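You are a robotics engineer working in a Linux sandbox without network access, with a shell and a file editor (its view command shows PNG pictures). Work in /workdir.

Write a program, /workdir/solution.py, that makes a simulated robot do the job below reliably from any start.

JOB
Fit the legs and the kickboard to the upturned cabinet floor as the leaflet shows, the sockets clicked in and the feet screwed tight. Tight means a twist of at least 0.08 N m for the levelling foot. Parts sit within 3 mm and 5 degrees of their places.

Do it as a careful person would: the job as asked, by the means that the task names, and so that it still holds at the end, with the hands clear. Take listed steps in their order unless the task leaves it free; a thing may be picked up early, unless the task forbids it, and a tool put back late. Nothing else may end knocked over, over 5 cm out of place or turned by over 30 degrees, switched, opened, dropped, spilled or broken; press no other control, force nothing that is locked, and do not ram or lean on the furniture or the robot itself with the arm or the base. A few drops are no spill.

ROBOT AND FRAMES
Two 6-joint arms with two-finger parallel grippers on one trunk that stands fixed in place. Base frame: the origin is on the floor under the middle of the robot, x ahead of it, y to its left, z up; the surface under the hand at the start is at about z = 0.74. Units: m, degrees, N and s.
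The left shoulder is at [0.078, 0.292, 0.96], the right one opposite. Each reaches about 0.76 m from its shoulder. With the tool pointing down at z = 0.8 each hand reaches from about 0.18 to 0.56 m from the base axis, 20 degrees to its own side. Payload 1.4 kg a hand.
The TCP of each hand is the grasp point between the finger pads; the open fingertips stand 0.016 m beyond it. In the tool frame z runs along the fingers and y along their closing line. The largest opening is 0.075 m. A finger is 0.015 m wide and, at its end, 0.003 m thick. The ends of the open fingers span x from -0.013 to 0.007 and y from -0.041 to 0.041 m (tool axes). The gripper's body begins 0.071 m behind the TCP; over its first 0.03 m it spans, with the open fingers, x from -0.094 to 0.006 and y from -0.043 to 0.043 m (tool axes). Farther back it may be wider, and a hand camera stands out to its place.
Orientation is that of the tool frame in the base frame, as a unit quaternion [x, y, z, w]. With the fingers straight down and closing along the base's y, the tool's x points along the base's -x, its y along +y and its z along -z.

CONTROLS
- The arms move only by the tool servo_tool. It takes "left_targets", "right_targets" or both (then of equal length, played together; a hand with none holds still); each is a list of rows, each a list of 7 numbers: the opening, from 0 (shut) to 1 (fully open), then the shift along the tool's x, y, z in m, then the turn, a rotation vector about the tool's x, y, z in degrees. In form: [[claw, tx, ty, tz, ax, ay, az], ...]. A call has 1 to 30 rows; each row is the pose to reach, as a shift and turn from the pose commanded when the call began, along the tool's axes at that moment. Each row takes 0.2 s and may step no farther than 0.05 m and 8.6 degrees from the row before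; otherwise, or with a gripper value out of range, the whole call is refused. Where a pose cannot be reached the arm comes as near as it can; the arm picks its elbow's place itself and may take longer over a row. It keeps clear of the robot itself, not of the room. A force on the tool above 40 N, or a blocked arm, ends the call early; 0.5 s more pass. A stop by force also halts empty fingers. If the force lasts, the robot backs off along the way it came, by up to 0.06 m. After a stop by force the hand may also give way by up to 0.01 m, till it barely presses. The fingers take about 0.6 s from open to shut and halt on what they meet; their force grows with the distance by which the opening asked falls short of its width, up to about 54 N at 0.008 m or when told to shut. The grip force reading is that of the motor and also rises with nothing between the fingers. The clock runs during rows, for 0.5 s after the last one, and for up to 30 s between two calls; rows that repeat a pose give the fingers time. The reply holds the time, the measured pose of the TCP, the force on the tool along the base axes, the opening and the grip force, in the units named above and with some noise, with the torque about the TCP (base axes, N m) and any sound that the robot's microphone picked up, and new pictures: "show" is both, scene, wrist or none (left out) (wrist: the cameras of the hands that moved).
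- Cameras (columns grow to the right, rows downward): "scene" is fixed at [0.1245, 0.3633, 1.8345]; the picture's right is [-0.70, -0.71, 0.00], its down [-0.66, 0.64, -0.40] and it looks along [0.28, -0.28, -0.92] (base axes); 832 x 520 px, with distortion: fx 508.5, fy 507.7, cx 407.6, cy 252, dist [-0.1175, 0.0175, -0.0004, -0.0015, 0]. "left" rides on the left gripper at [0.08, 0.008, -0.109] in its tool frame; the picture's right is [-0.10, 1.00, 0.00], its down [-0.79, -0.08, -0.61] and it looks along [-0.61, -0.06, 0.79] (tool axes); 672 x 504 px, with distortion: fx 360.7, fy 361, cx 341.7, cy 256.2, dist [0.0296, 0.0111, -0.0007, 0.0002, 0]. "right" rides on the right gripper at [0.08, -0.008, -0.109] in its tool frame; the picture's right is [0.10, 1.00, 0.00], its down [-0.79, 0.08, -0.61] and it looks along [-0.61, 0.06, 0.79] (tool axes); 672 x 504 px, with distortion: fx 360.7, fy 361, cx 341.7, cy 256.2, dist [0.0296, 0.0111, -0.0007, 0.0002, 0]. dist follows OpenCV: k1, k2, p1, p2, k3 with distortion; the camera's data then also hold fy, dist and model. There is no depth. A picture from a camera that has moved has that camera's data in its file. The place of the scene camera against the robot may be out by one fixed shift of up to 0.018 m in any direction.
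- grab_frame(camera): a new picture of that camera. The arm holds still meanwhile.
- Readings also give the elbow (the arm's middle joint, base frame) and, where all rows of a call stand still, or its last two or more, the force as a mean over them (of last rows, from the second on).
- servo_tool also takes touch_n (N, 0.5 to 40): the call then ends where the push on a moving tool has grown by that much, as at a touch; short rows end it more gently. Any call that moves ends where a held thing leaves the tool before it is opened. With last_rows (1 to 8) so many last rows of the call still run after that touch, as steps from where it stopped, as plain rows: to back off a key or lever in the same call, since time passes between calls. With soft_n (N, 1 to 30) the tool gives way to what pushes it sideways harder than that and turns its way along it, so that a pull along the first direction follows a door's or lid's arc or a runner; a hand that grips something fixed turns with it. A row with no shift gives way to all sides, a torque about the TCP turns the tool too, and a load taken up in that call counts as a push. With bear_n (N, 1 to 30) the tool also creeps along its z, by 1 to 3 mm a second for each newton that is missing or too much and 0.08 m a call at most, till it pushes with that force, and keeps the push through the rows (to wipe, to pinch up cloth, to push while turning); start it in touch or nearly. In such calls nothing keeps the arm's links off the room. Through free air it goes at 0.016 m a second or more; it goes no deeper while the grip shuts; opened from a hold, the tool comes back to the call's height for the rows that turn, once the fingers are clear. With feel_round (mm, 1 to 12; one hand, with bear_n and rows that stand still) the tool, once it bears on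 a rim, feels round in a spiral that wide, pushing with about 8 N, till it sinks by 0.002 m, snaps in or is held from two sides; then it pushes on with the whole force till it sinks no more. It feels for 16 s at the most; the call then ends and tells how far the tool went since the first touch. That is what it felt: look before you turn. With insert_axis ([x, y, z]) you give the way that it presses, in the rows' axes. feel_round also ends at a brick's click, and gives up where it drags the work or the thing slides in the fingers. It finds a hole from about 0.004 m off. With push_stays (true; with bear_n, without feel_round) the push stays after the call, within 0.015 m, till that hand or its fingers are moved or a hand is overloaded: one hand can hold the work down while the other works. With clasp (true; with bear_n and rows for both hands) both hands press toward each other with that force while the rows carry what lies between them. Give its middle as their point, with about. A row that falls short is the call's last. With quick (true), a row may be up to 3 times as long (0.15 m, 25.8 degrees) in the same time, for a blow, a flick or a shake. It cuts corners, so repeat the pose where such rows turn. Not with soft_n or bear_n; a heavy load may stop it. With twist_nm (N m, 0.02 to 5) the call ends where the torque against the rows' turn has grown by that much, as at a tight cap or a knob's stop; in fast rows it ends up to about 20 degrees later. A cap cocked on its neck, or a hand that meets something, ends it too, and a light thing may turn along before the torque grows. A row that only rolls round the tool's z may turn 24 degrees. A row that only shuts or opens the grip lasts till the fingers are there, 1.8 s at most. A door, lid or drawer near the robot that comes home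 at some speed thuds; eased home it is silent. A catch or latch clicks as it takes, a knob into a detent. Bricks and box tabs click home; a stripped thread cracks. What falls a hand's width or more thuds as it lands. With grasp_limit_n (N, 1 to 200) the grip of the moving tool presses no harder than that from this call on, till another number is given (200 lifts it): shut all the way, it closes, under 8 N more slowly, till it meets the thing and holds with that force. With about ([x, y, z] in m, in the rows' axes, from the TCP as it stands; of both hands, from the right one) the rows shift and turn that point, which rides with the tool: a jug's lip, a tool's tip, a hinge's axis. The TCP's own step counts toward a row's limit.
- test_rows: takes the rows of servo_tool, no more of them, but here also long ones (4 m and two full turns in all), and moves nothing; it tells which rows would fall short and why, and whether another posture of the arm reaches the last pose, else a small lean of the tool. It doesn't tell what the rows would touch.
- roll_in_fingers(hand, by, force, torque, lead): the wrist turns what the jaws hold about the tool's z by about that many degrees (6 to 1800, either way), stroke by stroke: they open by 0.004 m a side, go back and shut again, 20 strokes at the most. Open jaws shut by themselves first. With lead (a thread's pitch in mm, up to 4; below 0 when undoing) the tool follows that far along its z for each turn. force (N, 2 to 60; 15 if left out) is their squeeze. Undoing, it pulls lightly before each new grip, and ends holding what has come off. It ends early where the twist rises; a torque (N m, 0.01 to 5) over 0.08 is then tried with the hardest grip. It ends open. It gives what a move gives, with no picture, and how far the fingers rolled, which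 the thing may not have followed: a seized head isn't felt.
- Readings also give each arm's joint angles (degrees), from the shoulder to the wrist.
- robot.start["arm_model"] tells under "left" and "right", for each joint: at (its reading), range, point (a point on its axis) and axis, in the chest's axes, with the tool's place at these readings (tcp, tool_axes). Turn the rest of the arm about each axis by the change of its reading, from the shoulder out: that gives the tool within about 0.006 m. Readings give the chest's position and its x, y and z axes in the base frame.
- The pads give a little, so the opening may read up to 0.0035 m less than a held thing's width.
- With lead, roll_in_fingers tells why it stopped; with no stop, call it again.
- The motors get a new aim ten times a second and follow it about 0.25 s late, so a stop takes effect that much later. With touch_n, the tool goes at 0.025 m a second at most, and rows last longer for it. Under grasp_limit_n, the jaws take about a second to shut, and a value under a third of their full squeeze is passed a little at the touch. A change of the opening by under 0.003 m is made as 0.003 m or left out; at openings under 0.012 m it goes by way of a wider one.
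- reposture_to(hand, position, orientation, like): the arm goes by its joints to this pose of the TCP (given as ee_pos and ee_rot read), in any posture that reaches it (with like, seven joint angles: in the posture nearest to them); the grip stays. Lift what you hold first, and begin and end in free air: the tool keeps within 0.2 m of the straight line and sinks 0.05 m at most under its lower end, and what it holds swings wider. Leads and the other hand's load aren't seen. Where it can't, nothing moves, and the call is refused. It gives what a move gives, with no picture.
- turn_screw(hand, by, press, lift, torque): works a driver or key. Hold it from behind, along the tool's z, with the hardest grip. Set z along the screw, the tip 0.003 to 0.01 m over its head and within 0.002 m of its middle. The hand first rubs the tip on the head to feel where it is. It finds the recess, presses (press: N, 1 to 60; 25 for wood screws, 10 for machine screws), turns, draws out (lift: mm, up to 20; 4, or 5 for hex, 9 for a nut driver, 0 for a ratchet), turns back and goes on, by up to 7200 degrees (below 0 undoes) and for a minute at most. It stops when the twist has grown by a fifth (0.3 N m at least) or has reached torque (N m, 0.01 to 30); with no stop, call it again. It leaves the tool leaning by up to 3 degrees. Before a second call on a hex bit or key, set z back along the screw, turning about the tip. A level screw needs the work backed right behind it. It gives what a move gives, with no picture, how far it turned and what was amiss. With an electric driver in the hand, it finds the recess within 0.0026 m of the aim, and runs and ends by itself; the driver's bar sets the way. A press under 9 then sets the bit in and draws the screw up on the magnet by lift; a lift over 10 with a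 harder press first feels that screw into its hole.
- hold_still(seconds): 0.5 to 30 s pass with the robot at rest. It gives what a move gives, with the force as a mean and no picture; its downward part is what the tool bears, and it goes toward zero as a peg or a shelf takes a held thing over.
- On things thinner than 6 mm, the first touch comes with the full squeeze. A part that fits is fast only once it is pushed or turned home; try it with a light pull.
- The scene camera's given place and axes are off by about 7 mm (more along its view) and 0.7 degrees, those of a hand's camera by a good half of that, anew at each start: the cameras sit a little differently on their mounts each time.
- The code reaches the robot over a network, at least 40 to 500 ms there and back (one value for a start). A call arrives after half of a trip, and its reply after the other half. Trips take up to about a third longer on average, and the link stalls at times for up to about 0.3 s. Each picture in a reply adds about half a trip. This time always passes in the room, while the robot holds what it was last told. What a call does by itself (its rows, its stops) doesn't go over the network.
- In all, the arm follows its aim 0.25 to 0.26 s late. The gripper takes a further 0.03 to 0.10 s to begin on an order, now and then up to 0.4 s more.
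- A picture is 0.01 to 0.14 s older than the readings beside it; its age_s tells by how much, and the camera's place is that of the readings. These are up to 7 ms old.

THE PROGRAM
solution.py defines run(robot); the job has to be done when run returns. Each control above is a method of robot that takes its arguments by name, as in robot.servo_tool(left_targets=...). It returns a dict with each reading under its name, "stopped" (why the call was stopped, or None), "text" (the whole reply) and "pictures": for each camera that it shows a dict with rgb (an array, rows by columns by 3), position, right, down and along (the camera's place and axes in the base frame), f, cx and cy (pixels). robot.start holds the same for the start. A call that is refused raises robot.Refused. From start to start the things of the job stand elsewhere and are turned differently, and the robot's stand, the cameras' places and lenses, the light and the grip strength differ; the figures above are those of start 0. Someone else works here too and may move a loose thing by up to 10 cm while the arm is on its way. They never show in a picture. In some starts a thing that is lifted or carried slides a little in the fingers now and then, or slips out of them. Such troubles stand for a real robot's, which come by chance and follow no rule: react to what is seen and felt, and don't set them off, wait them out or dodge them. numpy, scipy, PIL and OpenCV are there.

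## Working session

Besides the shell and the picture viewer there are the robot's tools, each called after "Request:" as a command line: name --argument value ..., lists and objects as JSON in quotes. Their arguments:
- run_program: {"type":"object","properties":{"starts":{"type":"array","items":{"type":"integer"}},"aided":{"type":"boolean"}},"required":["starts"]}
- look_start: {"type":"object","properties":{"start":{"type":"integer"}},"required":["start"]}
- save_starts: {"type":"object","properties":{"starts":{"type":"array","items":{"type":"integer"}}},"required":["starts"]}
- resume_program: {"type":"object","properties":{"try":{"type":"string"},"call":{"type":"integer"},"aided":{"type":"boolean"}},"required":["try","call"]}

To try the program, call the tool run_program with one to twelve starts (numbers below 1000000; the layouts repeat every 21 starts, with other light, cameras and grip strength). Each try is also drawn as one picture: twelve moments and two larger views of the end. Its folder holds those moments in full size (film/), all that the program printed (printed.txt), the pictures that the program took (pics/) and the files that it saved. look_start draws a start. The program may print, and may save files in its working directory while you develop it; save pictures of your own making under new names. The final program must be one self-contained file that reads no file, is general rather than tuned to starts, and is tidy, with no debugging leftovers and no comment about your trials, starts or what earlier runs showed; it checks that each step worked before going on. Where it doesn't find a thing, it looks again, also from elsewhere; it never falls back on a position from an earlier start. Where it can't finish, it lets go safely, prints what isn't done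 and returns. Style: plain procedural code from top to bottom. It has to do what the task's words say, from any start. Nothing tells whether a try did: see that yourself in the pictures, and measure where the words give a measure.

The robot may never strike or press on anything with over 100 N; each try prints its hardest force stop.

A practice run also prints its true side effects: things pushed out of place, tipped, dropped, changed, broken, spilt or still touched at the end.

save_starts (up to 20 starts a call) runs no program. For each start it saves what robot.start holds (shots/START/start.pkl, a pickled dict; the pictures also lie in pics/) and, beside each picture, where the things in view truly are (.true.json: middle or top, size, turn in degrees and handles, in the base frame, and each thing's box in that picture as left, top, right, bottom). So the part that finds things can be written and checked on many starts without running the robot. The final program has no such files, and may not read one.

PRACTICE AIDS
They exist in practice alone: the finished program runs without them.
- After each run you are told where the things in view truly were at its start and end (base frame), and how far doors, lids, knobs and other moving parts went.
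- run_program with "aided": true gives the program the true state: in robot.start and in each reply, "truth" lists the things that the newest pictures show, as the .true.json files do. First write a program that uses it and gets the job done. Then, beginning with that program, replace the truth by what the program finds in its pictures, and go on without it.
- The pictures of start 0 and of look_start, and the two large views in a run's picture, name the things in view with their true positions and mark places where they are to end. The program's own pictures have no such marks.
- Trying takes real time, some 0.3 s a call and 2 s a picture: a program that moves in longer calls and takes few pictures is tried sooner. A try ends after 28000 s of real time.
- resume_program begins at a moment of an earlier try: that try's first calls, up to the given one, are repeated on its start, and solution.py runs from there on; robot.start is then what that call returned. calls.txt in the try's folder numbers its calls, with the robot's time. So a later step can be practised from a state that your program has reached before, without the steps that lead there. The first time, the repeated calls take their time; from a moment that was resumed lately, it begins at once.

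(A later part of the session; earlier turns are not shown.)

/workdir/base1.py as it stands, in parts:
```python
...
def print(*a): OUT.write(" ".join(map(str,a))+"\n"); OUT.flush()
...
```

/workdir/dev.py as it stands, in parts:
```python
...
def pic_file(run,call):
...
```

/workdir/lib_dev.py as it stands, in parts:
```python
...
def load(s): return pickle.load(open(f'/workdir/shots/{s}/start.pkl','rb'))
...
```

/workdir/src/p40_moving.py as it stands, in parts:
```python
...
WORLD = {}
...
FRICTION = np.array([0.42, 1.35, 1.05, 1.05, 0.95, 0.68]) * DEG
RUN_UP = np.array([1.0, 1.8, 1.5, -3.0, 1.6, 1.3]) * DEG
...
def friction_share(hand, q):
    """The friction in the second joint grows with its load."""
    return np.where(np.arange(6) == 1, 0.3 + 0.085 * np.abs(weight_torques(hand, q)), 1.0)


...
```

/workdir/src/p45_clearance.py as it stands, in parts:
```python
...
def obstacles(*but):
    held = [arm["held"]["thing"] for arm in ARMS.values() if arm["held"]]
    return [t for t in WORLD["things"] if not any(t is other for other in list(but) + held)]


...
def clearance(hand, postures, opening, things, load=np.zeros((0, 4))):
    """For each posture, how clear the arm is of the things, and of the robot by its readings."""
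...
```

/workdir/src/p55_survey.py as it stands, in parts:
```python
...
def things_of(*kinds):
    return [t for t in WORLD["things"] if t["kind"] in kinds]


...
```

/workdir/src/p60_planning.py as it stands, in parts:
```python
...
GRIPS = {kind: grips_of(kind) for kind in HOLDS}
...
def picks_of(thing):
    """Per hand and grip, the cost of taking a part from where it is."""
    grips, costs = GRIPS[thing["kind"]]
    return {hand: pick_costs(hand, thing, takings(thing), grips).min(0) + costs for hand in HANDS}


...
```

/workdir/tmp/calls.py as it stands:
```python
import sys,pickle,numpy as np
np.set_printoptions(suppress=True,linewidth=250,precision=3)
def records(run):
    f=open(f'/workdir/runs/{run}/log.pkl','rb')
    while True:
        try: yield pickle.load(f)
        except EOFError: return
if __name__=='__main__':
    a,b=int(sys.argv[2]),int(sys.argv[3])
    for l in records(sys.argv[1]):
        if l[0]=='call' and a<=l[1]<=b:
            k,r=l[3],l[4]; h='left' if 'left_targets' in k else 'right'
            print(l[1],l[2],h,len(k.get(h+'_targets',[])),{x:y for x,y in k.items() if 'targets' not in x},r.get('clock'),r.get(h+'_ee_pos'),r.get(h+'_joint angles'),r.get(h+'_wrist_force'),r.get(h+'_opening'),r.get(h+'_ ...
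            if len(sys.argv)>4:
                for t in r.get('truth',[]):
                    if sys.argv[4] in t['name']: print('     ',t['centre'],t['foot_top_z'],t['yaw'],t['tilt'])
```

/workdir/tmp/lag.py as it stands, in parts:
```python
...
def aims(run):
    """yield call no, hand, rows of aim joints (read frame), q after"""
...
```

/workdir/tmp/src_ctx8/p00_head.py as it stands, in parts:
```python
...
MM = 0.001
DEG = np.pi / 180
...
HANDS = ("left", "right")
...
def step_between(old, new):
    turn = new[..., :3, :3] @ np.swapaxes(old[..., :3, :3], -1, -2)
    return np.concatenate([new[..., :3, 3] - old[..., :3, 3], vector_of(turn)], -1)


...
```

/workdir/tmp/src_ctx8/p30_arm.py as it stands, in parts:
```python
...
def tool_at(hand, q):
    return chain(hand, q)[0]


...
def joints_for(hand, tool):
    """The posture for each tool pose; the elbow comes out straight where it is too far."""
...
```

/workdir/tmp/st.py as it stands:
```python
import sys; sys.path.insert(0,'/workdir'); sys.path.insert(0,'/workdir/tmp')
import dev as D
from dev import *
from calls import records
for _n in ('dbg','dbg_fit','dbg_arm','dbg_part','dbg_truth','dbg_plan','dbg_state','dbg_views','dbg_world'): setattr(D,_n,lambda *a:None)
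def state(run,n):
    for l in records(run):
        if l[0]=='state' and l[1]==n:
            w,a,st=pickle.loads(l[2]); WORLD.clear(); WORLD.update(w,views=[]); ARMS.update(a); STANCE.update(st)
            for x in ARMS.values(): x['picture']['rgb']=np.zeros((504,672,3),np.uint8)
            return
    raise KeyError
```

View /workdir/runs/032_start3/film.png

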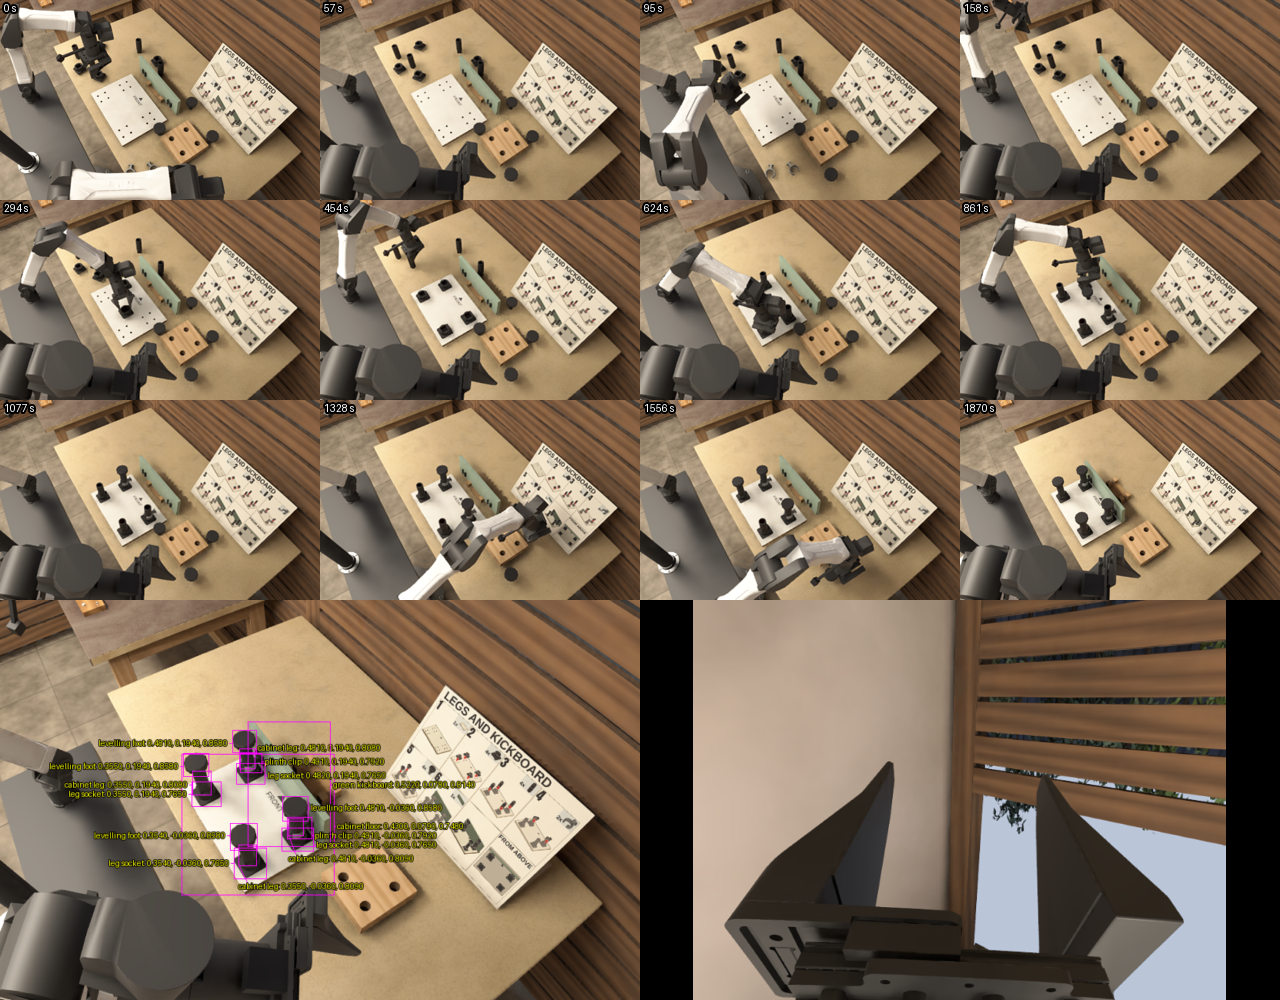

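```bash
cd /workdir; cat tmp/lg.sh; awk '$1>=279 && $1<=335' runs/032_start2/out.txt | grep -v "fit floor" | cut -c1-175
```

```text
#!/bin/bash
# lg.sh RUN from to
awk -v a=$2 -v b=$3 '$1>=a && $1<=b' /workdir/runs/$1/out.txt | grep -v -E "s confirm|s part |s leaflet" | sed -E 's/ sd \[[^]]*\]//; s/  +/ /g; s/\[ /[/g; s/\. / /g; s/\.\]/]/g' | cut -c1-${4:-190}
279 853s fit m leg 0.98 159 d [ -0.6  -0.   -1.    2.    0.9 -30.4] sd [0.3 1.  0.3 0.4 0.2 4.4] at [317.  255.4 763. ] -111.1 1.8
279 853s seated? leg [ -0.1  -0.6  -1.   -0.8   2.1 -30.4] -30.42
279 853s    truth leg [0.331, 0.24, 0.809] [0.762, 0.857] yaw -173 tilt 1
279 853s STATE step
279 853s PLAN clip [ 340. -190.  749.] tilt 0 left seat 3 slant 28 pad [ 0.  0. 14.] [ 57.  74.  39.  52.  65. -55.]
280 860s fit m clip 0.83 186 d [-1.8 -3.1 -1.6 -0.   0.1 -0.7] sd [0.1 0.3 0.3 0.4 0.3 0.2] at [ 338.6 -193.3  739.5] 116.4 0.1
282 864s fit m clip 0.67 75 d [-1.3 -0.6  0.2 -0.   0.  -0.5] sd [0.3 0.5 0.4 0.6 0.4 0.3] at [ 337.3 -193.9  739.7] 115.9 0.1
282 864s at grasp l tcp [ 327.9 -204.1  771. ] err [-13.2 -15.7  11.1  -3.4  -0.4  -0.1] lag [-0.3  6.7 -6.8  2.3  3.2 -0.7] F [0.6 0.1 2.4] T [0.06, 0.06, -0.06] o 62.4 0
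284 868s fit m clip 0.83 15 d [-1.2 -2.4  0.1 -0.   0.   0.3] sd [10.1 25.4 18.3  9.1  4.3  3.2] at [ 337.4 -195.8  739.6] 116.8 0.1
284 868s at grasp l tcp [ 332.3 -194.6  760. ] err [-8.8 -6.3  0.1 -1.  -0.  -0. ] lag [-0.3  6.3 -7.2  2.3  3.  -0.8] F [-0.4  1.9  1.7] T [0.05, 0.08, -0.1] o 62.4 0
286 873s fit m clip 0.80 82 d [ 0.7 -0.4  0.3 -0.   0.   0. ] sd [0.3 0.7 0.6 0.6 0.6 0.4] at [ 339.3 -193.8  739.8] 116.4 0.1
286 873s at grasp l tcp [ 338.2 -192.4  765.9] err [-3.6 -3.6  5.7 -1.1 -0.3 -0. ] lag [-0.3  6.9 -7.9  2.7  3.1 -0.7] F [ 1.4 -0.6  2.2] T [0.02, 0.05, -0.1] o 62.4 0
287 877s shut l tcp [ 338.4 -192.1  764.7] lag [-0.4  6.7 -7.7  2.7  2.7 -0.9] F [ 2.  -1.9  4. ] T [0.18, 0.08, -0.09] o 39 20.7
290 889s fit m clip 0.82 154 d [ 0.  -0.1 -0.1  0.5 -0.7  0.8] sd [0.2 0.2 0.2 0.4 0.3 0.3] at [439.3  15.  892. ] -80.3 0.9
293 896s hover clip 0 9.44 [3.1 5.4 0. ]
295 900s hover clip 1 2.37 [-2.1 -0.3  0. ]
297 904s hover clip 2 3.89 [ 1.3 -0.2  0. ]
299 908s hover clip 3 8.35 [0.1 0.  0. ]
300 910s dropped err 5.2 -2.1 -1.6 -0.3 2.4 -0.6 lag -0 4.2 -3.8 0.4 2.3 -0.1 F -0 0 3 T 0.05 0.04 0.02
301 913s lower 65 0 err 8.9 -3.6 78.4 -1.2 -1.6 -0.2 lag 0.5 -0.8 -1.6 -1.1 3.2 0.7 F 10 -8 2 T -0.01 0.18 -0.07
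301 913s landed 0 err 9.2 -3.2 4.3 -1.4 -1.6 -0.3 lag 0.5 -0.8 -1.6 -1.1 3.2 0.7 F 10 -8 2 T -0.01 0.18 -0.07
303 917s hover clip 0 8.61 [5.6 0.4 0. ]
305 922s hover clip 1 6.15 [ 0.1 -2.2  0. ]
307 926s hover clip 2 8.48 [ 2.2 -1.8  0. ]
309 930s hover clip 3 8.68 [ 2.5 -1.3  0. ]
311 934s hover clip 4 9.71 [ 1.7 -1.5  0. ]
313 939s hover clip 0 6.36 [3.4 1.4 0. ]
315 943s hover clip 1 1.87 [-1.6  0.   0. ]
317 947s hover clip 2 -0.93 [ 0.7 -0.6  0. ]
318 950s dropped err 0.8 -0.1 -1.7 0.2 1.2 0 lag 0.1 3.9 -3.3 -0.2 2.5 0.4 F -3 3 1 T 0.05 0.03 0
319 952s lower 65 0 err 5.8 -1.9 83.4 -1.2 -1.8 0.2 lag 0.5 -0.1 -1.3 -1.6 3 0.6 F 7 -6 1 T 0.07 0.14 -0.08
319 952s landed 2 err 5.4 -2.4 8.5 -1.1 -1.7 0.1 lag 0.5 -0.1 -1.3 -1.6 3 0.6 F 7 -6 1 T 0.07 0.14 -0.08
321 956s hover clip 0 11.6 [1.3 0.8 0. ]
323 960s hover clip 1 13.51 [ 4.7 -4.2  0. ]
325 966s fit m clip 0.80 142 d [-0.4 -0.6  0.6  0.1 -0.5  0.3] sd [0.2 0.2 0.2 0.3 0.3 0.2] at [420.7  45.5 878.1] -80.6 0.7
328 972s hover clip 0 7.43 [1.  1.8 0. ]
330 976s hover clip 1 7.86 [ 1.2 -1.6  0. ]
332 981s hover clip 2 6.72 [ 0.8 -0.6  0. ]
333 983s dropped err 0.5 -0.2 -2.5 0 1.2 0.2 lag 0.1 3.9 -2.9 -0.4 2.6 0.5 F -0 1 2 T 0.03 0.06 0
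334 985s lower 65 0 err 2.8 -0.4 75.4 -0.6 -0.9 0.2 lag 0.5 -0.7 -1.4 -1.7 3.2 0.4 F 10 -8 2 T 0.02 0.13 -0.04
334 985s landed 0 err 2.2 -0.3 -0.1 -0.5 -0.8 0.1 lag 0.5 -0.7 -1.4 -1.7 3.2 0.4 F 10 -8 2 T 0.02 0.13 -0.04
```

```bash
cd /workdir; awk '$1<=290' runs/032_start2/out.txt | grep -E "at grasp|! |PLAN|TROUBLE" | sed -E 's/ F \[.*//; s/  +/ /g; s/\[ /[/g' | cut -c1-200; cat tmp/lag.py
```

```text
51 193s PLAN socket [493. 437. 759.] tilt 0 left seat 3 slant 10 pad [0. 0. 28.] [-17. 52. 79. 41. 90. 0.]
54 232s at grasp l tcp [486.8 434.4 771.5] err [-3.1 -1.5 -2.4 0. 0.5 -0. ] lag [0.3 1.7 0.3 -0.8 0.8 0.6]
56 236s at grasp l tcp [490.3 437. 775.4] err [0.3 1. 1.6 -0.2 -0. 0. ] lag [0.5 1.7 0.8 -1.2 1. 0.7]
70 271s ! servo_tool {'heard': 'snap'}
73 279s PLAN socket [481. 538. 759.] tilt 0 left seat 2 slant 10 pad [0. 0. 28.] [-29. 59. 66. 47. 89. -11.]
76 292s at grasp l tcp [479.4 536.8 772.8] err [1.4 -1. -0.6 0.1 -0.2 -0.2] lag [0.4 1.8 0.3 -0.6 0.9 0.9]
90 324s ! servo_tool {'heard': 'snap'}
93 332s PLAN socket [325. 513. 758.] tilt 0 left seat 1 slant 10 pad [0. 0. 28.] [-39. 31. 117. 24. 92. 9.]
96 342s at grasp l tcp [321.5 512.2 776.5] err [0.2 3.4 1.2 0.1 -0.5 0. ] lag [0.7 1.6 0.6 -1. 1.2 1.1]
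98 346s at grasp l tcp [321.7 509.7 775.4] err [0.5 0.8 0.2 0.1 0.1 0.3] lag [0.6 1.3 0.7 -1.2 0.9 0.7]
112 378s ! servo_tool {'heard': 'snap'}
115 385s PLAN socket [580. 592. 759.] tilt 0 left seat 0 slant 27 pad [0. 0. 38.] [-29. 72. 40. 42. 92. 2.]
118 397s at grasp l tcp [573.2 587.2 772. ] err [-5.8 -4.2 -9.7 -0.5 0.9 0.1] lag [0.5 2. -1.4 -0.3 0.9 0.7]
120 402s at grasp l tcp [578.2 591.7 776.1] err [-0.7 0.2 -5.5 -0.3 0.4 0.1] lag [0.6 0.7 0.9 -1.4 1. 0.7]
122 407s at grasp l tcp [577.3 589.5 779.9] err [-1.7 -1.9 -1.7 0. 0.3 -0.1] lag [0.4 2. -1.4 -0.3 0.8 0.8]
142 453s ! servo_tool {'heard': 'snap'}
145 460s PLAN leg [650. 452. 786.] tilt 0 left seat 3 slant 35 pad [0. 0. 62.] [-16. 65. 51. 31. 80. -15.]
148 474s at grasp l tcp [642.7 451.7 794.7] err [-1.3 1. -10.2 0.4 -0.1 0.6] lag [0.6 2.2 -2.1 -1.1 1.7 0.7]
150 479s at grasp l tcp [640.4 449.5 795.4] err [-3.4 -1.3 -9.3 0.1 0.6 0.1] lag [0.5 2.2 -3. -0.9 1.7 0.9]
152 483s at grasp l tcp [645.8 451.5 806.3] err [3. 0.6 1.5 0. -0.5 0.5] lag [0.6 2.2 -1.9 -1.2 1.8 0.5]
171 529s PLAN leg [657. 312. 788.] tilt 0 left seat 2 slant 30 pad [0. 0. 61.] [-1. 66. 47. 38. 91. 2.]
173 541s TROUBLE a leg isn't where it was
197 638s PLAN leg [577. 483. 787.] tilt 0 left seat 2 slant 20 pad [0. 0. 61.] [-19. 64. 49. 49. 89. -2.]
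200 654s at grasp l tcp [572.1 482.5 799.2] err [-2.1 3.5 -7.1 1.1 1.1 0.2] lag [0.5 2.2 -2.5 -0.7 1.3 1.2]
202 659s at grasp l tcp [571.8 481.8 798.1] err [-2.8 3.1 -7.7 -0. 0.8 0.1] lag [0.8 1.3 -1.7 -1. 1.9 1.2]
204 663s at grasp l tcp [569.7 477.9 799.2] err [-4.8 -0.6 -6.4 -0.2 1.2 0.1] lag [0.7 1.4 -2.5 -1.3 1.8 1.1]
221 705s PLAN leg [380. 612. 786.] tilt 0 left seat 1 slant 10 pad [0. 0. 60.] [-44. 47. 80. 45. 93. 14.]
225 720s at grasp l tcp [376.9 618.9 804.2] err [-1. 10.4 -1.7 1.7 0.8 -0.4] lag [1. 0.7 0.8 -2.2 0.8 1.9]
227 725s at grasp l tcp [375.4 610.9 800.3] err [-3.3 3.1 -6. 0.4 1. -0.1] lag [1. 0.2 0.4 -2.2 0.8 1.8]
229 729s at grasp l tcp [376.5 608. 800.5] err [-2.1 -0. -5.9 -0.1 0.9 0.2] lag [1. 0.3 0.4 -2.3 0.6 1.5]
252 786s PLAN leg [659. 312. 784.] tilt 0 left seat 0 slant 30 pad [0. 0. 61.] [-1. 67. 46. 38. 90. 0.]
255 797s at grasp l tcp [652.2 320. 790.4] err [-6.1 5.2 -15.4 1. 1. 0.8] lag [0.4 3.5 -3.9 -0.1 2. 0.3]
257 802s at grasp l tcp [653.1 317.4 792.9] err [-5.2 2.6 -12.8 0.4 1.1 0.3] lag [0.4 3.1 -4.2 -0.1 2.1 0.4]
259 806s at grasp l tcp [657.5 316.2 804. ] err [-0.8 1.4 -1.7 0.1 0.3 0.3] lag [0.5 3. -3. -0.8 2.1 0.2]
279 853s PLAN clip [340. -190. 749.] tilt 0 left seat 3 slant 28 pad [0. 0. 14.] [57. 74. 39. 52. 65. -55.]
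282 864s at grasp l tcp [327.9 -204.1 771. ] err [-13.2 -15.7 11.1 -3.4 -0.4 -0.1] lag [-0.3 6.7 -6.8 2.3 3.2 -0.7]
284 868s at grasp l tcp [332.3 -194.6 760. ] err [-8.8 -6.3 0.1 -1. -0. -0. ] lag [-0.3 6.3 -7.2 2.3 3. -0.8]
286 873s at grasp l tcp [338.2 -192.4 765.9] err [-3.6 -3.6 5.7 -1.1 -0.3 -0. ] lag [-0.3 6.9 -7.9 2.7 3.1 -0.7]
import sys; sys.path.insert(0,'/workdir'); sys.path.insert(0,'/workdir/tmp')
from dev import *
from calls import records
def aims(run):
    """yield call no, hand, rows of aim joints (read frame), q after"""
    cmd={}
    for l in records(run):
        if l[0]=='start':
            for h in HANDS: cmd[h]=tool_at(h,read_joints(h,l[1]))
        if l[0]!='call': continue
        k,r=l[3],l[4]
        if l[2]=='reposture_to': cmd[k['hand']]=frame(Rotation.from_quat(k['orientation']).as_matrix(),k['position'])
        if l[2]!='servo_tool': continue
        for h in HANDS:
            if h+'_targets' in k:
                rows=np.array(k[h+'_targets']); T=cmd[h]@frame(Rotation.from_rotvec(rows[:,4:]*DEG).as_matrix(),rows[:,1:4]); q=read_joints(h,r)
                cmd[h]=tool_at(h,q) if r['stopped'] else T[-1]
                yield l[1],h,joints_for(h,T),q,k,r
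if __name__=='__main__':
    a,b=int(sys.argv[2]),int(sys.argv[3]); last={}
    for n,h,A,q,k,r in aims(sys.argv[1]):
        if a<=n<=b: print(n,h[0],len(A),'q',(q/DEG).round(1),'went',((q-last[h])/DEG).round(1),'lag',((A[-1]-q)/DEG).round(2))
        last[h]=q
```

```bash
cd /workdir/tmp; cat > t.py <<'EOF'
from lag import *
run=sys.argv[1]; last={}; out=[]
for n,h,A,q,k,r in aims(run):
    if n>int(sys.argv[2]): break
    if h=='left' and len(A)==7 and np.abs(A[-1]-A[-3]).max()<1e-9 and np.abs(A[-1]-A[0])[1]>1*DEG and len(k)<=2:
        lead=FRICTION*friction_share(h,q)*np.sign(RUN_UP)
        T=tool_at(h,A[-1]-lead); d=step_between(tool_at(h,q),T)
        print(n,(T[:3,3]/MM).round(),(d[:3]/MM).round(),(d[3:]/DEG).round(1))
for l in records(run):
    if l[0]=='call' and l[1]==120: print(l[4]['text'][:1500])
EOF
python3 t.py 032_start2 300
```

```text
54 [515. 419. 776.] [3. 2. 3.] [-0.  -0.5  0. ]
56 [517. 421. 779.] [2. 0. 1.] [ 0.1 -0.4  0. ]
62 [483.  13. 806.] [ 1. -3.  3.] [-0.  -0.3 -0. ]
73 [489.  16. 875.] [ 6. -1. 43.] [-2.9 -2.3 -0.6]
76 [509. 526. 779.] [2. 1. 3.] [ 0.  -0.3  0.2]
82 [465. 250. 800.] [ 3. -0.  2.] [-0.1 -0.3  0.2]
96 [348. 512. 779.] [3. 0. 0.] [ 0.2 -0.   0.1]
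98 [348. 510. 779.] [3. 1. 1.] [ 0.2 -0.4 -0.1]
102 [302.  28. 817.] [ 2. -4.  1.] [-1.3  0.6 -0.3]
105 [356.  -7. 804.] [ 3. -3.  3.] [-0.5 -0.4  0.2]
110 [341.   3. 770.] [ -7.   7. -21.] [1.3 2.  0.7]
118 [610. 573. 795.] [ 7.  3. 13.] [ 0.7 -1.5 -0. ]
129 [346. 243. 813.] [14.  1. -0.] [ 0.9 -2.5  0.2]
131 [349. 244. 811.] [15.  0. -1.] [ 0.9 -2.4  0.4]
140 [336. 253. 782.] [  5.   8. -12.] [ 3.  -0.6  0.2]
148 [680. 430. 823.] [13.  3. 17.] [ 1.2 -2.7  0.4]
150 [681. 429. 828.] [16.  5. 22.] [ 1.3 -3.4  0.5]
152 [682. 429. 834.] [12.  3. 16.] [ 1.4 -2.5  0.2]
159 [499.  17. 874.] [13. -0.  2.] [ 0.7 -2.7  0.2]
161 [498.  17. 870.] [12. -1.  2.] [ 0.9 -2.7  0.4]
165 [502.  29. 855.] [17.  5. 14.] [ 0.6 -3.1  1.1]
200 [612. 465. 822.] [14.  4. 16.] [ 0.9 -2.8  0.5]
202 [612. 464. 825.] [14.  2. 21.] [ 1.5 -3.   0.5]
204 [613. 462. 829.] [18.  4. 24.] [ 1.7 -3.9  0.5]
211 [476. 264. 868.] [14. -0.  6.] [ 1.1 -3.   0.1]
213 [473. 263. 863.] [14.  1.  6.] [ 1.1 -2.8  0.3]
216 [471. 267. 837.] [17.  1.  7.] [-0.4 -3.3 -0.7]
225 [416. 619. 819.] [11.  2.  9.] [ 1.3 -2.2  0.6]
227 [416. 613. 819.] [13.  4. 14.] [ 1.9 -2.7  0.4]
229 [417. 610. 819.] [13.  4. 14.] [ 1.8 -2.8  0.2]
236 [358. -14. 862.] [14. -1. -5.] [ 0.7 -2.2  0.3]
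238 [358. -11. 852.] [14. -2. -4.] [ 0.8 -2.3  0.4]
240 [362.  -8. 851.] [14. -1. -5.] [ 1.  -2.5  0.2]
246 [365.  -3. 837.] [14. -2. -2.] [-0.7 -1.4 -0.6]
255 [684. 292. 813.] [14.  3. 13.] [ 1.1 -2.5  0.3]
257 [687. 289. 821.] [15.  3. 18.] [ 1.  -3.1  0.4]
259 [689. 288. 828.] [13.  3. 14.] [ 1.2 -2.8  0.3]
265 [357. 249. 869.] [13. -1. -0.] [ 0.8 -2.5  0.3]
267 [352. 247. 864.] [13. -1.  0.] [ 1.  -2.7  0.5]
282 [ 329. -238.  780.] [17. -1. -9.] [ 1.  -2.4  0.4]
284 [ 335. -231.  775.] [18. -3. -2.] [ 0.2 -2.6  0.3]
286 [ 338. -229.  778.] [17. -2. -5.] [ 0.5 -2.5  0.3]
clock: 402.1
left_ee_pos: [0.6073, 0.5746, 0.7865]
left_ee_rot: [-0.244, 0.932, 0.072, 0.258]
left_wrist_force: [1.8, 1.4, 1.4]
left_mean force: [0.95, 1.15, 1.64]
left_wrist_torque: [-0.08, 0.09, -0.13]
left_opening: 0.0657
left_grasp_force: 0.0
left_joint angles: [-26.2, 74.5, 0.0, 32.7, 41.8, 92.2, 2.6]
left_elbow: [0.306, 0.421, 1.0299]
right_ee_pos: [0.2665, -0.4662, 1.278]
right_ee_rot: [0.256, 0.781, -0.201, 0.533]
right_wrist_force: [-0.2, -0.3, 0.2]
right_mean force: [0.36, 0.11, 0.33]
right_wrist_torque: [0.07, 0.03, -0.06]
right_opening: 0.075
right_grasp_force: 0.0
right_joint angles: [-38.0, -25.1, 0.0, 74.7, 61.0, 90.8, -2.2]
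right_elbow: [-0.0128, -0.243, 1.1989]
left joints allow a turn about the tool's z of: [120.0, -110.0]
chest position: [-0.0002, 0.0001, 0.9599]
chest axes: [[1.0, 0.0, 0.0], [0.0, 1.0, 0.0], [0.0, 0.0, 1.0]]
```

```bash
cd /workdir/tmp; cat > t.py <<'EOF'
from lag import *
for n,h,A,q,k,r in aims(sys.argv[1]):
    if int(sys.argv[2])<=n<=int(sys.argv[3]): print(n,h[0],len(A),'aim',(A[-1]/DEG).round(1),'lag',((A[-1]-q)/DEG).round(1),'minJ3 %.1f maxJ4 %.1f'%(A[:,2].min()/DEG,A[:,3].max()/DEG),[x for x in k if 'targets' not in x])
EOF
python3 t.py 032_start2 110 131; python3 - <<'EOF'
import pickle
s=pickle.load(open('/workdir/shots/0/start.pkl','rb'))
for j in s['arm_model']['left']['joints'] if 'joints' in s['arm_model']['left'] else []: print(j['range'])
EOF
```

```text
110 l 7 aim [46.6 43.5 97.1 29.7 90.5  2.3] lag [ 0.2  3.9  2.3 -2.3  0.4  1.2] minJ3 96.8 maxJ4 30.6 []
111 l 5 aim [45.7 45.7 98.3 29.7 90.4  2.3] lag [-0.5  5.7  2.9 -1.2  0.4  1.2] minJ3 98.2 maxJ4 30.0 []
112 l 4 aim [45.8 44.3 97.2 32.  90.9  2.3] lag [-0.3  4.3  1.8  1.   0.8  1.2] minJ3 97.2 maxJ4 32.0 []
113 l 2 aim [45.9 40.8 95.5 31.4 90.5  1.6] lag [-0.1  1.1  0.1  0.3  0.3  0.6] minJ3 95.5 maxJ4 31.4 []
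114 l 4 aim [45.9 40.8 95.5 31.4 90.5  1.6] lag [-0.   1.1  0.1  0.3  0.3  0.6] minJ3 95.5 maxJ4 31.4 []
115 l 6 aim [45.4 33.5 90.4 40.3 90.5  0.2] lag [-0.2 -1.9 -1.1  1.   0.4 -0.5] minJ3 90.4 maxJ4 40.3 ['show']
116 l 29 aim [-26.7  65.5  42.3  42.1  93.2   3.5] lag [ 0.   1.4  0.3 -1.7  0.5  0.4] minJ3 33.2 maxJ4 58.7 ['show']
117 l 5 aim [-27.7  72.4  33.2  41.9  89.5   0.6] lag [-0.3  1.4 -0.8  0.1 -0.8 -0.9] minJ3 33.2 maxJ4 42.5 []
118 l 7 aim [-25.6  74.2  36.7  38.9  93.2   3.4] lag [ 0.5  2.  -1.4 -0.3  0.9  0.7] minJ3 35.5 maxJ4 43.6 ['show']
119 l 6 aim [-27.8  69.6  30.3  45.6  89.4   0.5] lag [-0.3 -0.1 -0.1  0.7 -0.7 -0.7] minJ3 30.3 maxJ4 45.6 []
120 l 8 aim [-25.7  75.3  33.6  40.4  93.2   3.3] lag [ 0.6  0.7  0.9 -1.4  1.   0.7] minJ3 31.4 maxJ4 44.2 ['show']
121 l 5 aim [-27.8  69.4  30.8  45.3  89.4   0.5] lag [-0.4 -1.4 -0.5  1.1 -1.  -0.6] minJ3 30.8 maxJ4 45.3 []
122 l 8 aim [-25.6  74.6  34.3  40.1  93.2   3.3] lag [ 0.4  2.  -1.4 -0.3  0.8  0.8] minJ3 32.0 maxJ4 43.9 ['show']
123 l 6 aim [-25.6  74.6  34.3  40.1  93.2   3.3] lag [ 0.3  0.7  1.  -0.2  0.6  0.7] minJ3 34.3 maxJ4 40.1 ['grasp_limit_n']
124 l 7 aim [-25.7  75.1  23.9  49.3  93.    3. ] lag [ 0.3  1.  -1.2  1.1  0.4  0.4] minJ3 23.9 maxJ4 49.3 []
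125 l 19 aim [ -3.5   4.3 104.   55.7  69.6 -61. ] lag [ 1.4 -2.5  1.9 -2.4  0.2 -0.5] minJ3 24.8 maxJ4 55.7 []
126 l 12 aim [  5.4  -3.2 147.2  29.7  60.9 -84.3] lag [ 0.7  2.4  0.9 -5.3  0.4  1.5] minJ3 109.4 maxJ4 59.1 ['show']
127 l 13 aim [  6.1  10.1 133.3  30.8  66.8 -83.6] lag [ 0.6  1.9  0.2 -3.8  2.1  1.2] minJ3 118.4 maxJ4 60.3 []
128 l 3 aim [  3.9  11.  130.1  31.1  63.  -86.4] lag [ 0.1  1.7 -1.1 -3.4  0.4 -0.2] minJ3 130.1 maxJ4 32.5 []
129 l 7 aim [  6.1  12.8 133.4  28.1  66.8 -83.5] lag [ 0.7  1.8  0.2 -3.5  2.2  1.1] minJ3 132.1 maxJ4 30.5 ['show']
130 l 3 aim [  4.1   9.7 130.2  32.5  63.5 -86.4] lag [ 0.4 -0.7 -1.5 -1.6  0.4  0.4] minJ3 130.2 maxJ4 32.5 []
131 l 7 aim [  6.3  13.1 133.6  27.   67.4 -83.6] lag [ 0.8  2.1  0.1 -3.7  2.2  1.4] minJ3 132.4 maxJ4 29.4 ['show']
```

```bash
cd /workdir; bash tmp/lg.sh 032_start1 310 320 | tail -10; cd tmp; python3 t.py 032_start1 311 319; cd ..;  bash tmp/lg.sh 032_start12 447 456 | tail -10; cd tmp; python3 t.py 032_start12 448 456;  python3 calls.py 032_start12 448 457 foot | cut -c1-220
```

```text
310 793s PLAN foot [619 -18 771] tilt 0 left seat 2 slant 39 pad [0 0 63] [32 74 34 35 100 13]
311 811s fit m foot 0.00 0 d [0 0 0 0 0 0] at [619.2 -18.1 738.6] -0.2 0.0
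313 814s fit m foot 0.00 0 d [0 0 0 0 0 0] at [619.2 -18.1 738.6] -0.2 0.0
313 814s at grasp l tcp [621.2 -18.2 814.9] err [8.4 -1.8 8.5 -0.9 -2.2 0.3] lag [0.6 2.4 0.4 0.5 0.7 1 ] F [1.4 0.3 4.6] T [0.08, 0.22, -0.1] o 73.2 0.2
315 818s fit m foot 0.00 0 d [0 0 0 0 0 0] at [619.2 -18.1 738.6] -0.2 0.0
315 818s at grasp l tcp [615.3 -12.4 814.6] err [2.4 4.1 8.2 0.4 -0.3 0.2] lag [0.9 2.7 1.3 -1.6 0.6 1.3] F [-3.2 3.9 4.9] T [0.09, 0.22, -0.18] o 73.2 0.5
317 822s fit m foot 0.00 0 d [0 0 0 0 0 0] at [619.2 -18.1 738.6] -0.2 0.0
317 822s at grasp l tcp [620.1 -16 814.9] err [7.2 0.4 8.5 -0.3 -1.9 0.2] lag [0.9 3.1 0.7 0.3 0.2 1.6] F [2 0.6 6.1] T [0.14, 0.22, -0.22] o 73.2 0.3
318 824s shut l tcp [617 -37.6 818.2] lag [-0.4 2.4 1.9 1.6 0.3 -0 ] F [-5.7 3.6 4.9] T [0.19, 0.31, 0.06] o 0 42.3
319 826s TROUBLE the fingers missed the foot
311 l 27 aim [ 33.8  65.1  42.8  34.5 102.1  13.4] lag [ 0.4  1.7  0.9 -1.2  0.9  0.8] minJ3 37.4 maxJ4 76.1 ['show']
312 l 5 aim [31.2 72.9 31.2 38.3 98.  10.2] lag [-0.5  1.7 -1.2  1.4 -1.3 -0.8] minJ3 31.2 maxJ4 38.3 []
313 l 7 aim [ 33.3  74.7  34.7  33.  101.8  13.1] lag [0.6 2.4 0.4 0.5 0.7 1. ] minJ3 33.5 maxJ4 37.2 ['show']
314 l 4 aim [31.2 69.3 31.2 39.  97.9 10.3] lag [-0.5 -2.5 -1.1  1.8 -1.3 -0.9] minJ3 31.2 maxJ4 39.0 []
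315 l 8 aim [ 33.4  75.   34.7  33.9 101.6  13.1] lag [ 0.9  2.7  1.3 -1.6  0.6  1.3] minJ3 33.5 maxJ4 36.3 ['show']
316 l 5 aim [31.4 69.4 31.5 38.5 97.8 10.4] lag [-0.3 -2.4 -0.9  1.4 -1.  -0.7] minJ3 31.5 maxJ4 38.5 []
317 l 8 aim [ 33.6  75.2  35.1  33.3 101.5  13.3] lag [0.9 3.1 0.7 0.3 0.2 1.6] minJ3 33.9 maxJ4 35.7 ['show']
318 l 6 aim [ 33.6  75.2  35.1  33.3 101.5  13.3] lag [-0.4  2.4  1.9  1.6  0.3 -0. ] minJ3 35.1 maxJ4 33.3 ['grasp_limit_n']
319 l 4 aim [ 33.6  75.2  35.1  33.3 101.5  13.3] lag [-0.5  2.4  1.7  2.3  0.5 -0.3] minJ3 35.1 maxJ4 33.3 []
447 1227s PLAN foot [620 -128 772] tilt 0 right seat 0 slant 30 pad [0 0 53] [18 63 52 36 98 15]
448 1239s fit m foot 0.92 65 d [2.4 -3.8 -2.5 -0.1 0 -0.8] at [622.9 -132.3 738 ] -6.8 0.0
450 1243s fit m foot 0.13 10 d [8.3 -2.2 0.2 -0 0 1.6] at [631.2 -134.5 738.1] -5.2 0.0
450 1243s at grasp r tcp [628.6 -138.8 800 ] err [11.5 -6.4 2.6 0.1 -1.6 -1.3] lag [0.4 1.4 1.4 -0.2 1.2 0.1] F [-2.7 -1.2 2.3] T [0.11, -0.03, 0.06] o 74.6 0
452 1247s fit m foot 0.29 4 d [-4.3 3.4 -0.1 -0 -0 -2.6] at [618.6 -128.9 737.9] -9.4 0.0
452 1247s at grasp r tcp [614.2 -137.9 799.8] err [-2.9 -5.5 2.5 -0.7 0.8 -0.1] lag [0.6 2 1.1 -1.5 0.9 0.6] F [0.8 -0.4 2.7] T [0.01, 0.11, 0.1] o 74.6 0
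454 1251s fit m foot 0.48 12 d [-2.2 1.3 -0 0 -0 -4.1] at [620.6 -131 737.9] -11.0 0.0
454 1251s at grasp r tcp [615.4 -134.5 798.1] err [-1.8 -2.1 0.8 -0.1 0.5 -0.2] lag [0.7 2 1.1 -1.6 1 0.3] F [0.5 -0.7 2.8] T [0.03, 0.11, 0.13] o 74.6 0
455 1254s shut r tcp [613.9 -134.4 790.5] lag [0.6 1.2 1 -1.3 0.9 0.3] F [1.1 -0.3 2 ] T [0.02, 0.13, 0.08] o 0 37.5
456 1255s TROUBLE the fingers missed the foot
448 r 19 aim [17.3 58.8 52.2 37.4 98.8 14.9] lag [-0.2  1.7  0.6 -1.7  0.8 -0.7] minJ3 38.8 maxJ4 75.2 ['show']
449 r 5 aim [15.4 64.2 46.9 35.2 94.5 12.8] lag [-0.2  1.7 -0.4 -2.3 -1.4 -0.8] minJ3 46.9 maxJ4 37.7 []
450 r 8 aim [17.4 66.  50.2 32.2 98.5 15.5] lag [ 0.4  1.4  1.4 -0.2  1.2  0.1] minJ3 48.9 maxJ4 34.6 ['show']
451 r 5 aim [16.1 59.2 50.7 37.8 94.  12.5] lag [-0.2 -2.7  0.7  0.2 -1.4 -0.9] minJ3 50.2 maxJ4 37.8 []
452 r 7 aim [18.1 65.  52.2 32.6 97.9 15.3] lag [ 0.6  2.   1.1 -1.5  0.9  0.6] minJ3 49.2 maxJ4 35.0 ['show']
453 r 6 aim [16.3 59.4 48.9 37.1 93.9 12.8] lag [-0.2 -3.   0.7  0.  -1.4 -0.8] minJ3 48.9 maxJ4 37.1 []
454 r 8 aim [18.3 65.3 52.1 31.9 97.8 15.5] lag [ 0.7  2.   1.1 -1.6  1.   0.3] minJ3 50.9 maxJ4 34.3 ['show']
455 r 6 aim [18.3 65.3 52.1 31.9 97.8 15.5] lag [ 0.6  1.2  1.  -1.3  0.9  0.3] minJ3 52.1 maxJ4 31.9 ['grasp_limit_n']
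456 r 4 aim [18.3 65.3 52.1 31.9 97.8 15.5] lag [ 0.5  1.2  0.4 -1.1  0.8  0.3] minJ3 52.1 maxJ4 31.9 []
448 servo_tool right 19 {'show': 'wrist'} 1239.3 [0.6216, -0.135, 0.8558] [17.5, 57.1, 0.0, 51.6, 39.1, 98.0, 15.6] [-4.6, -1.6, 0.9] 0.0746 0.0
      [0.593, -0.263, 0.772] [0.74, 0.804] 76.0 0
      [0.432, 0.147, 0.858] [0.826, 0.89] 84.0 0
      [0.635, -0.124, 0.772] [0.74, 0.804] -67.0 0
      [0.429, -0.083, 0.858] [0.826, 0.89] 90.0 0
449 servo_tool right 5 {} 1241.1 [0.6385, -0.1449, 0.8292] [15.7, 62.6, 0.0, 47.3, 37.5, 95.9, 13.6] [-13.5, -3.0, 0.7] 0.0746 0.1
      [0.593, -0.263, 0.772] [0.74, 0.804] 76.0 0
      [0.432, 0.147, 0.858] [0.826, 0.89] 84.0 0
      [0.635, -0.124, 0.772] [0.74, 0.804] -67.0 0
      [0.429, -0.083, 0.858] [0.826, 0.89] 90.0 0
450 servo_tool right 8 {'show': 'wrist'} 1243.3 [0.6435, -0.1315, 0.8081] [17.0, 64.6, 0.0, 48.8, 32.4, 97.3, 15.4] [-0.7, -0.1, 2.4] 0.0746 0.0
      [0.593, -0.263, 0.772] [0.74, 0.804] 76.0 0
      [0.432, 0.147, 0.858] [0.826, 0.89] 84.0 0
      [0.651, -0.168, 0.76] [0.723, 0.797] 27.0 71
      [0.429, -0.083, 0.858] [0.826, 0.89] 90.0 0
451 servo_tool right 5 {} 1245.0 [0.6258, -0.1399, 0.8198] [16.3, 61.9, 0.0, 50.0, 37.6, 95.4, 13.4] [4.3, 1.9, -3.0] 0.0746 0.2
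      [0.592, -0.263, 0.772] [0.74, 0.804] 75.0 0
      [0.432, 0.147, 0.858] [0.826, 0.89] 84.0 0
      [0.625, -0.24, 0.76] [0.718, 0.802] -154.0 71
      [0.429, -0.083, 0.858] [0.826, 0.89] 90.0 0
452 servo_tool right 7 {'show': 'wrist'} 1247.0 [0.6291, -0.1305, 0.8072] [17.5, 63.1, 0.0, 51.1, 34.1, 97.0, 14.7] [0.6, -0.6, 3.7] 0.0746 0.0
      [0.592, -0.263, 0.772] [0.74, 0.804] 75.0 0
      [0.432, 0.147, 0.858] [0.826, 0.89] 84.0 0
      [0.625, -0.24, 0.76] [0.718, 0.802] -154.0 71
      [0.429, -0.083, 0.858] [0.826, 0.89] 90.0 0
453 servo_tool right 6 {} 1248.9 [0.6335, -0.1346, 0.8264] [16.6, 62.4, 0.0, 48.2, 37.1, 95.2, 13.6] [4.7, 1.6, -3.0] 0.0746 0.1
      [0.592, -0.263, 0.772] [0.74, 0.804] 75.0 0
      [0.432, 0.147, 0.858] [0.826, 0.89] 84.0 0
      [0.625, -0.24, 0.76] [0.718, 0.802] -154.0 71
      [0.429, -0.083, 0.858] [0.826, 0.89] 90.0 0
454 servo_tool right 8 {'show': 'wrist'} 1251.1 [0.6303, -0.1271, 0.8056] [17.7, 63.3, 0.0, 51.1, 33.5, 96.7, 15.2] [0.3, -0.2, 3.5] 0.0746 0.0
      [0.592, -0.263, 0.772] [0.74, 0.804] 75.0 0
      [0.432, 0.147, 0.858] [0.826, 0.89] 84.0 0
      [0.625, -0.24, 0.76] [0.718, 0.802] -154.0 71
      [0.429, -0.083, 0.858] [0.826, 0.89] 90.0 0
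455 servo_tool right 6 {'grasp_limit_n': 200} 1253.6 [0.6287, -0.1269, 0.7978] [17.7, 64.1, 0.0, 51.1, 33.2, 96.9, 15.2] [3.5, 0.2, 1.8] 0.0 37.5
      [0.592, -0.263, 0.772] [0.74, 0.804] 75.0 0
      [0.432, 0.147, 0.858] [0.826, 0.89] 84.0 0
      [0.625, -0.24, 0.76] [0.718, 0.802] -154.0 71
      [0.429, -0.083, 0.858] [0.826, 0.89] 90.0 0
456 servo_tool right 4 {} 1255.4 [0.6268, -0.1271, 0.795] [17.8, 64.1, 0.0, 51.7, 33.0, 97.0, 15.2] [-2.0, -1.2, 1.7] 0.0733 0.0
      [0.592, -0.263, 0.772] [0.74, 0.804] 75.0 0
      [0.432, 0.147, 0.858] [0.826, 0.89] 84.0 0
      [0.625, -0.24, 0.76] [0.718, 0.802] -154.0 71
      [0.429, -0.083, 0.858] [0.826, 0.89] 90.0 0
457 servo_tool right 26 {'show': 'wrist'} 1261.7 [0.2898, -0.2787, 1.01] [19.0, -5.5, 0.0, 104.4, 75.7, 107.7, -5.8] [4.9, 0.4, 2.4] 0.0733 0.1
      [0.592, -0.263, 0.772] [0.74, 0.804] 75.0 0
      [0.432, 0.147, 0.858] [0.826, 0.89] 84.0 0
      [0.625, -0.24, 0.76] [0.718, 0.802] -154.0 71
      [0.429, -0.083, 0.858] [0.826, 0.89] 90.0 0
```

```bash
cd /workdir/tmp; cat > t.py <<'EOF'
from st import *
state('032_start1',310); WORLD['plan']={}
f=[t for t in things_of('foot') if abs(t['pose'][0,3]-.619)<.01][0]
pk=picks_of(f); G,C=GRIPS['foot']
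for h in HANDS:
    o=np.argsort(pk[h])[:4]
    for i in o:
        T=f['pose']@G[i]; q=joints_for(h,T)
        print(h,'%.2f'%pk[h][i],C[i],(q/DEG).round(),[('%s %.1f'%(t['kind'],1000*clearance(h,q[None],.073,[t])[0][0])) for t in obstacles(f) if clearance(h,q[None],.073,[t])[0][0]<.02])
print(things_of('board')[0]['pose'][:3,3])
ims=[cv2.imread(pic_file('runs/032_start1',(n,'left')))[::-1,::-1] for n in (311,317)]
cv2.imwrite('a.png',np.hstack(ims))
EOF
python3 t.py
```

```text
left 0.38 0.06 [ 32.  74.  34.  35. 100.  13.] ['board 1.3', 'leg 6.1']
left inf 0.3 [ 30.  57.  91. -34.  89.   0.] ['floor 0.9', 'block 16.9', 'board -12.7', 'stand 16.9', 'leaflet 16.9', 'clip 16.9', 'foot 16.9', 'leg 16.9', 'foot 16.9', 'leg 16.9', 'leg 16.9', 'leg 16.9', 'socket 16.9', 'socket 16.9', 'foot 16.9', 'clip 16.9', 'socket 16.9', 'socket 16.9']
left inf 0.3 [ 30.  57.  93. -40.  89.   0.] ['floor -8.2', 'block 7.8', 'board -14.2', 'stand 7.8', 'leaflet 7.8', 'clip 7.8', 'foot 7.8', 'leg 7.8', 'foot 7.8', 'leg 7.8', 'leg 7.8', 'leg 7.8', 'socket 7.8', 'socket 7.8', 'foot 7.8', 'clip 7.8', 'socket 7.8', 'socket 7.8']
left inf 0.3 [ 30.  58.  95. -46.  89.   0.] ['floor -17.1', 'block -1.1', 'board -15.5', 'stand -1.1', 'leaflet -1.1', 'clip -1.1', 'foot -1.1', 'leg -1.1', 'foot -1.1', 'leg -1.1', 'leg -1.1', 'leg -1.1', 'socket -1.1', 'socket -1.1', 'foot -1.1', 'clip -1.1', 'socket -1.1', 'socket -1.1']
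right 0.41 0.09 [ 30.  73.  34.  39. 108.  25.] ['board 1.3', 'leg 1.0']
right 0.46 0.14 [ 29.  74.  34.  36. 103.  18.] ['board 1.7', 'leg 14.2']
right 0.60 0.2 [ 13.  83.  29.  35.  22. -54.] ['floor 4.7', 'block 4.7', 'board 0.0', 'stand 4.7', 'leaflet 4.7', 'clip 4.7', 'foot 4.7', 'leg 4.7', 'foot 4.7', 'leg 4.7', 'leg 4.7', 'leg 4.7', 'socket 4.7', 'socket 4.7', 'foot 4.7', 'clip 4.7', 'socket 4.7', 'socket 4.7']
right inf 0.3 [ 40.  73.  48.  22. 150.  49.] ['floor 0.9', 'block 16.9', 'board -12.7', 'stand 16.9', 'leaflet 16.9', 'clip 16.9', 'foot 16.9', 'leg 16.9', 'foot 16.9', 'leg 16.9', 'leg 16.9', 'leg 16.9', 'socket 16.9', 'socket 16.9', 'foot 16.9', 'clip 16.9', 'socket 16.9', 'socket 16.9']
[0.566 0.136 0.745]
```

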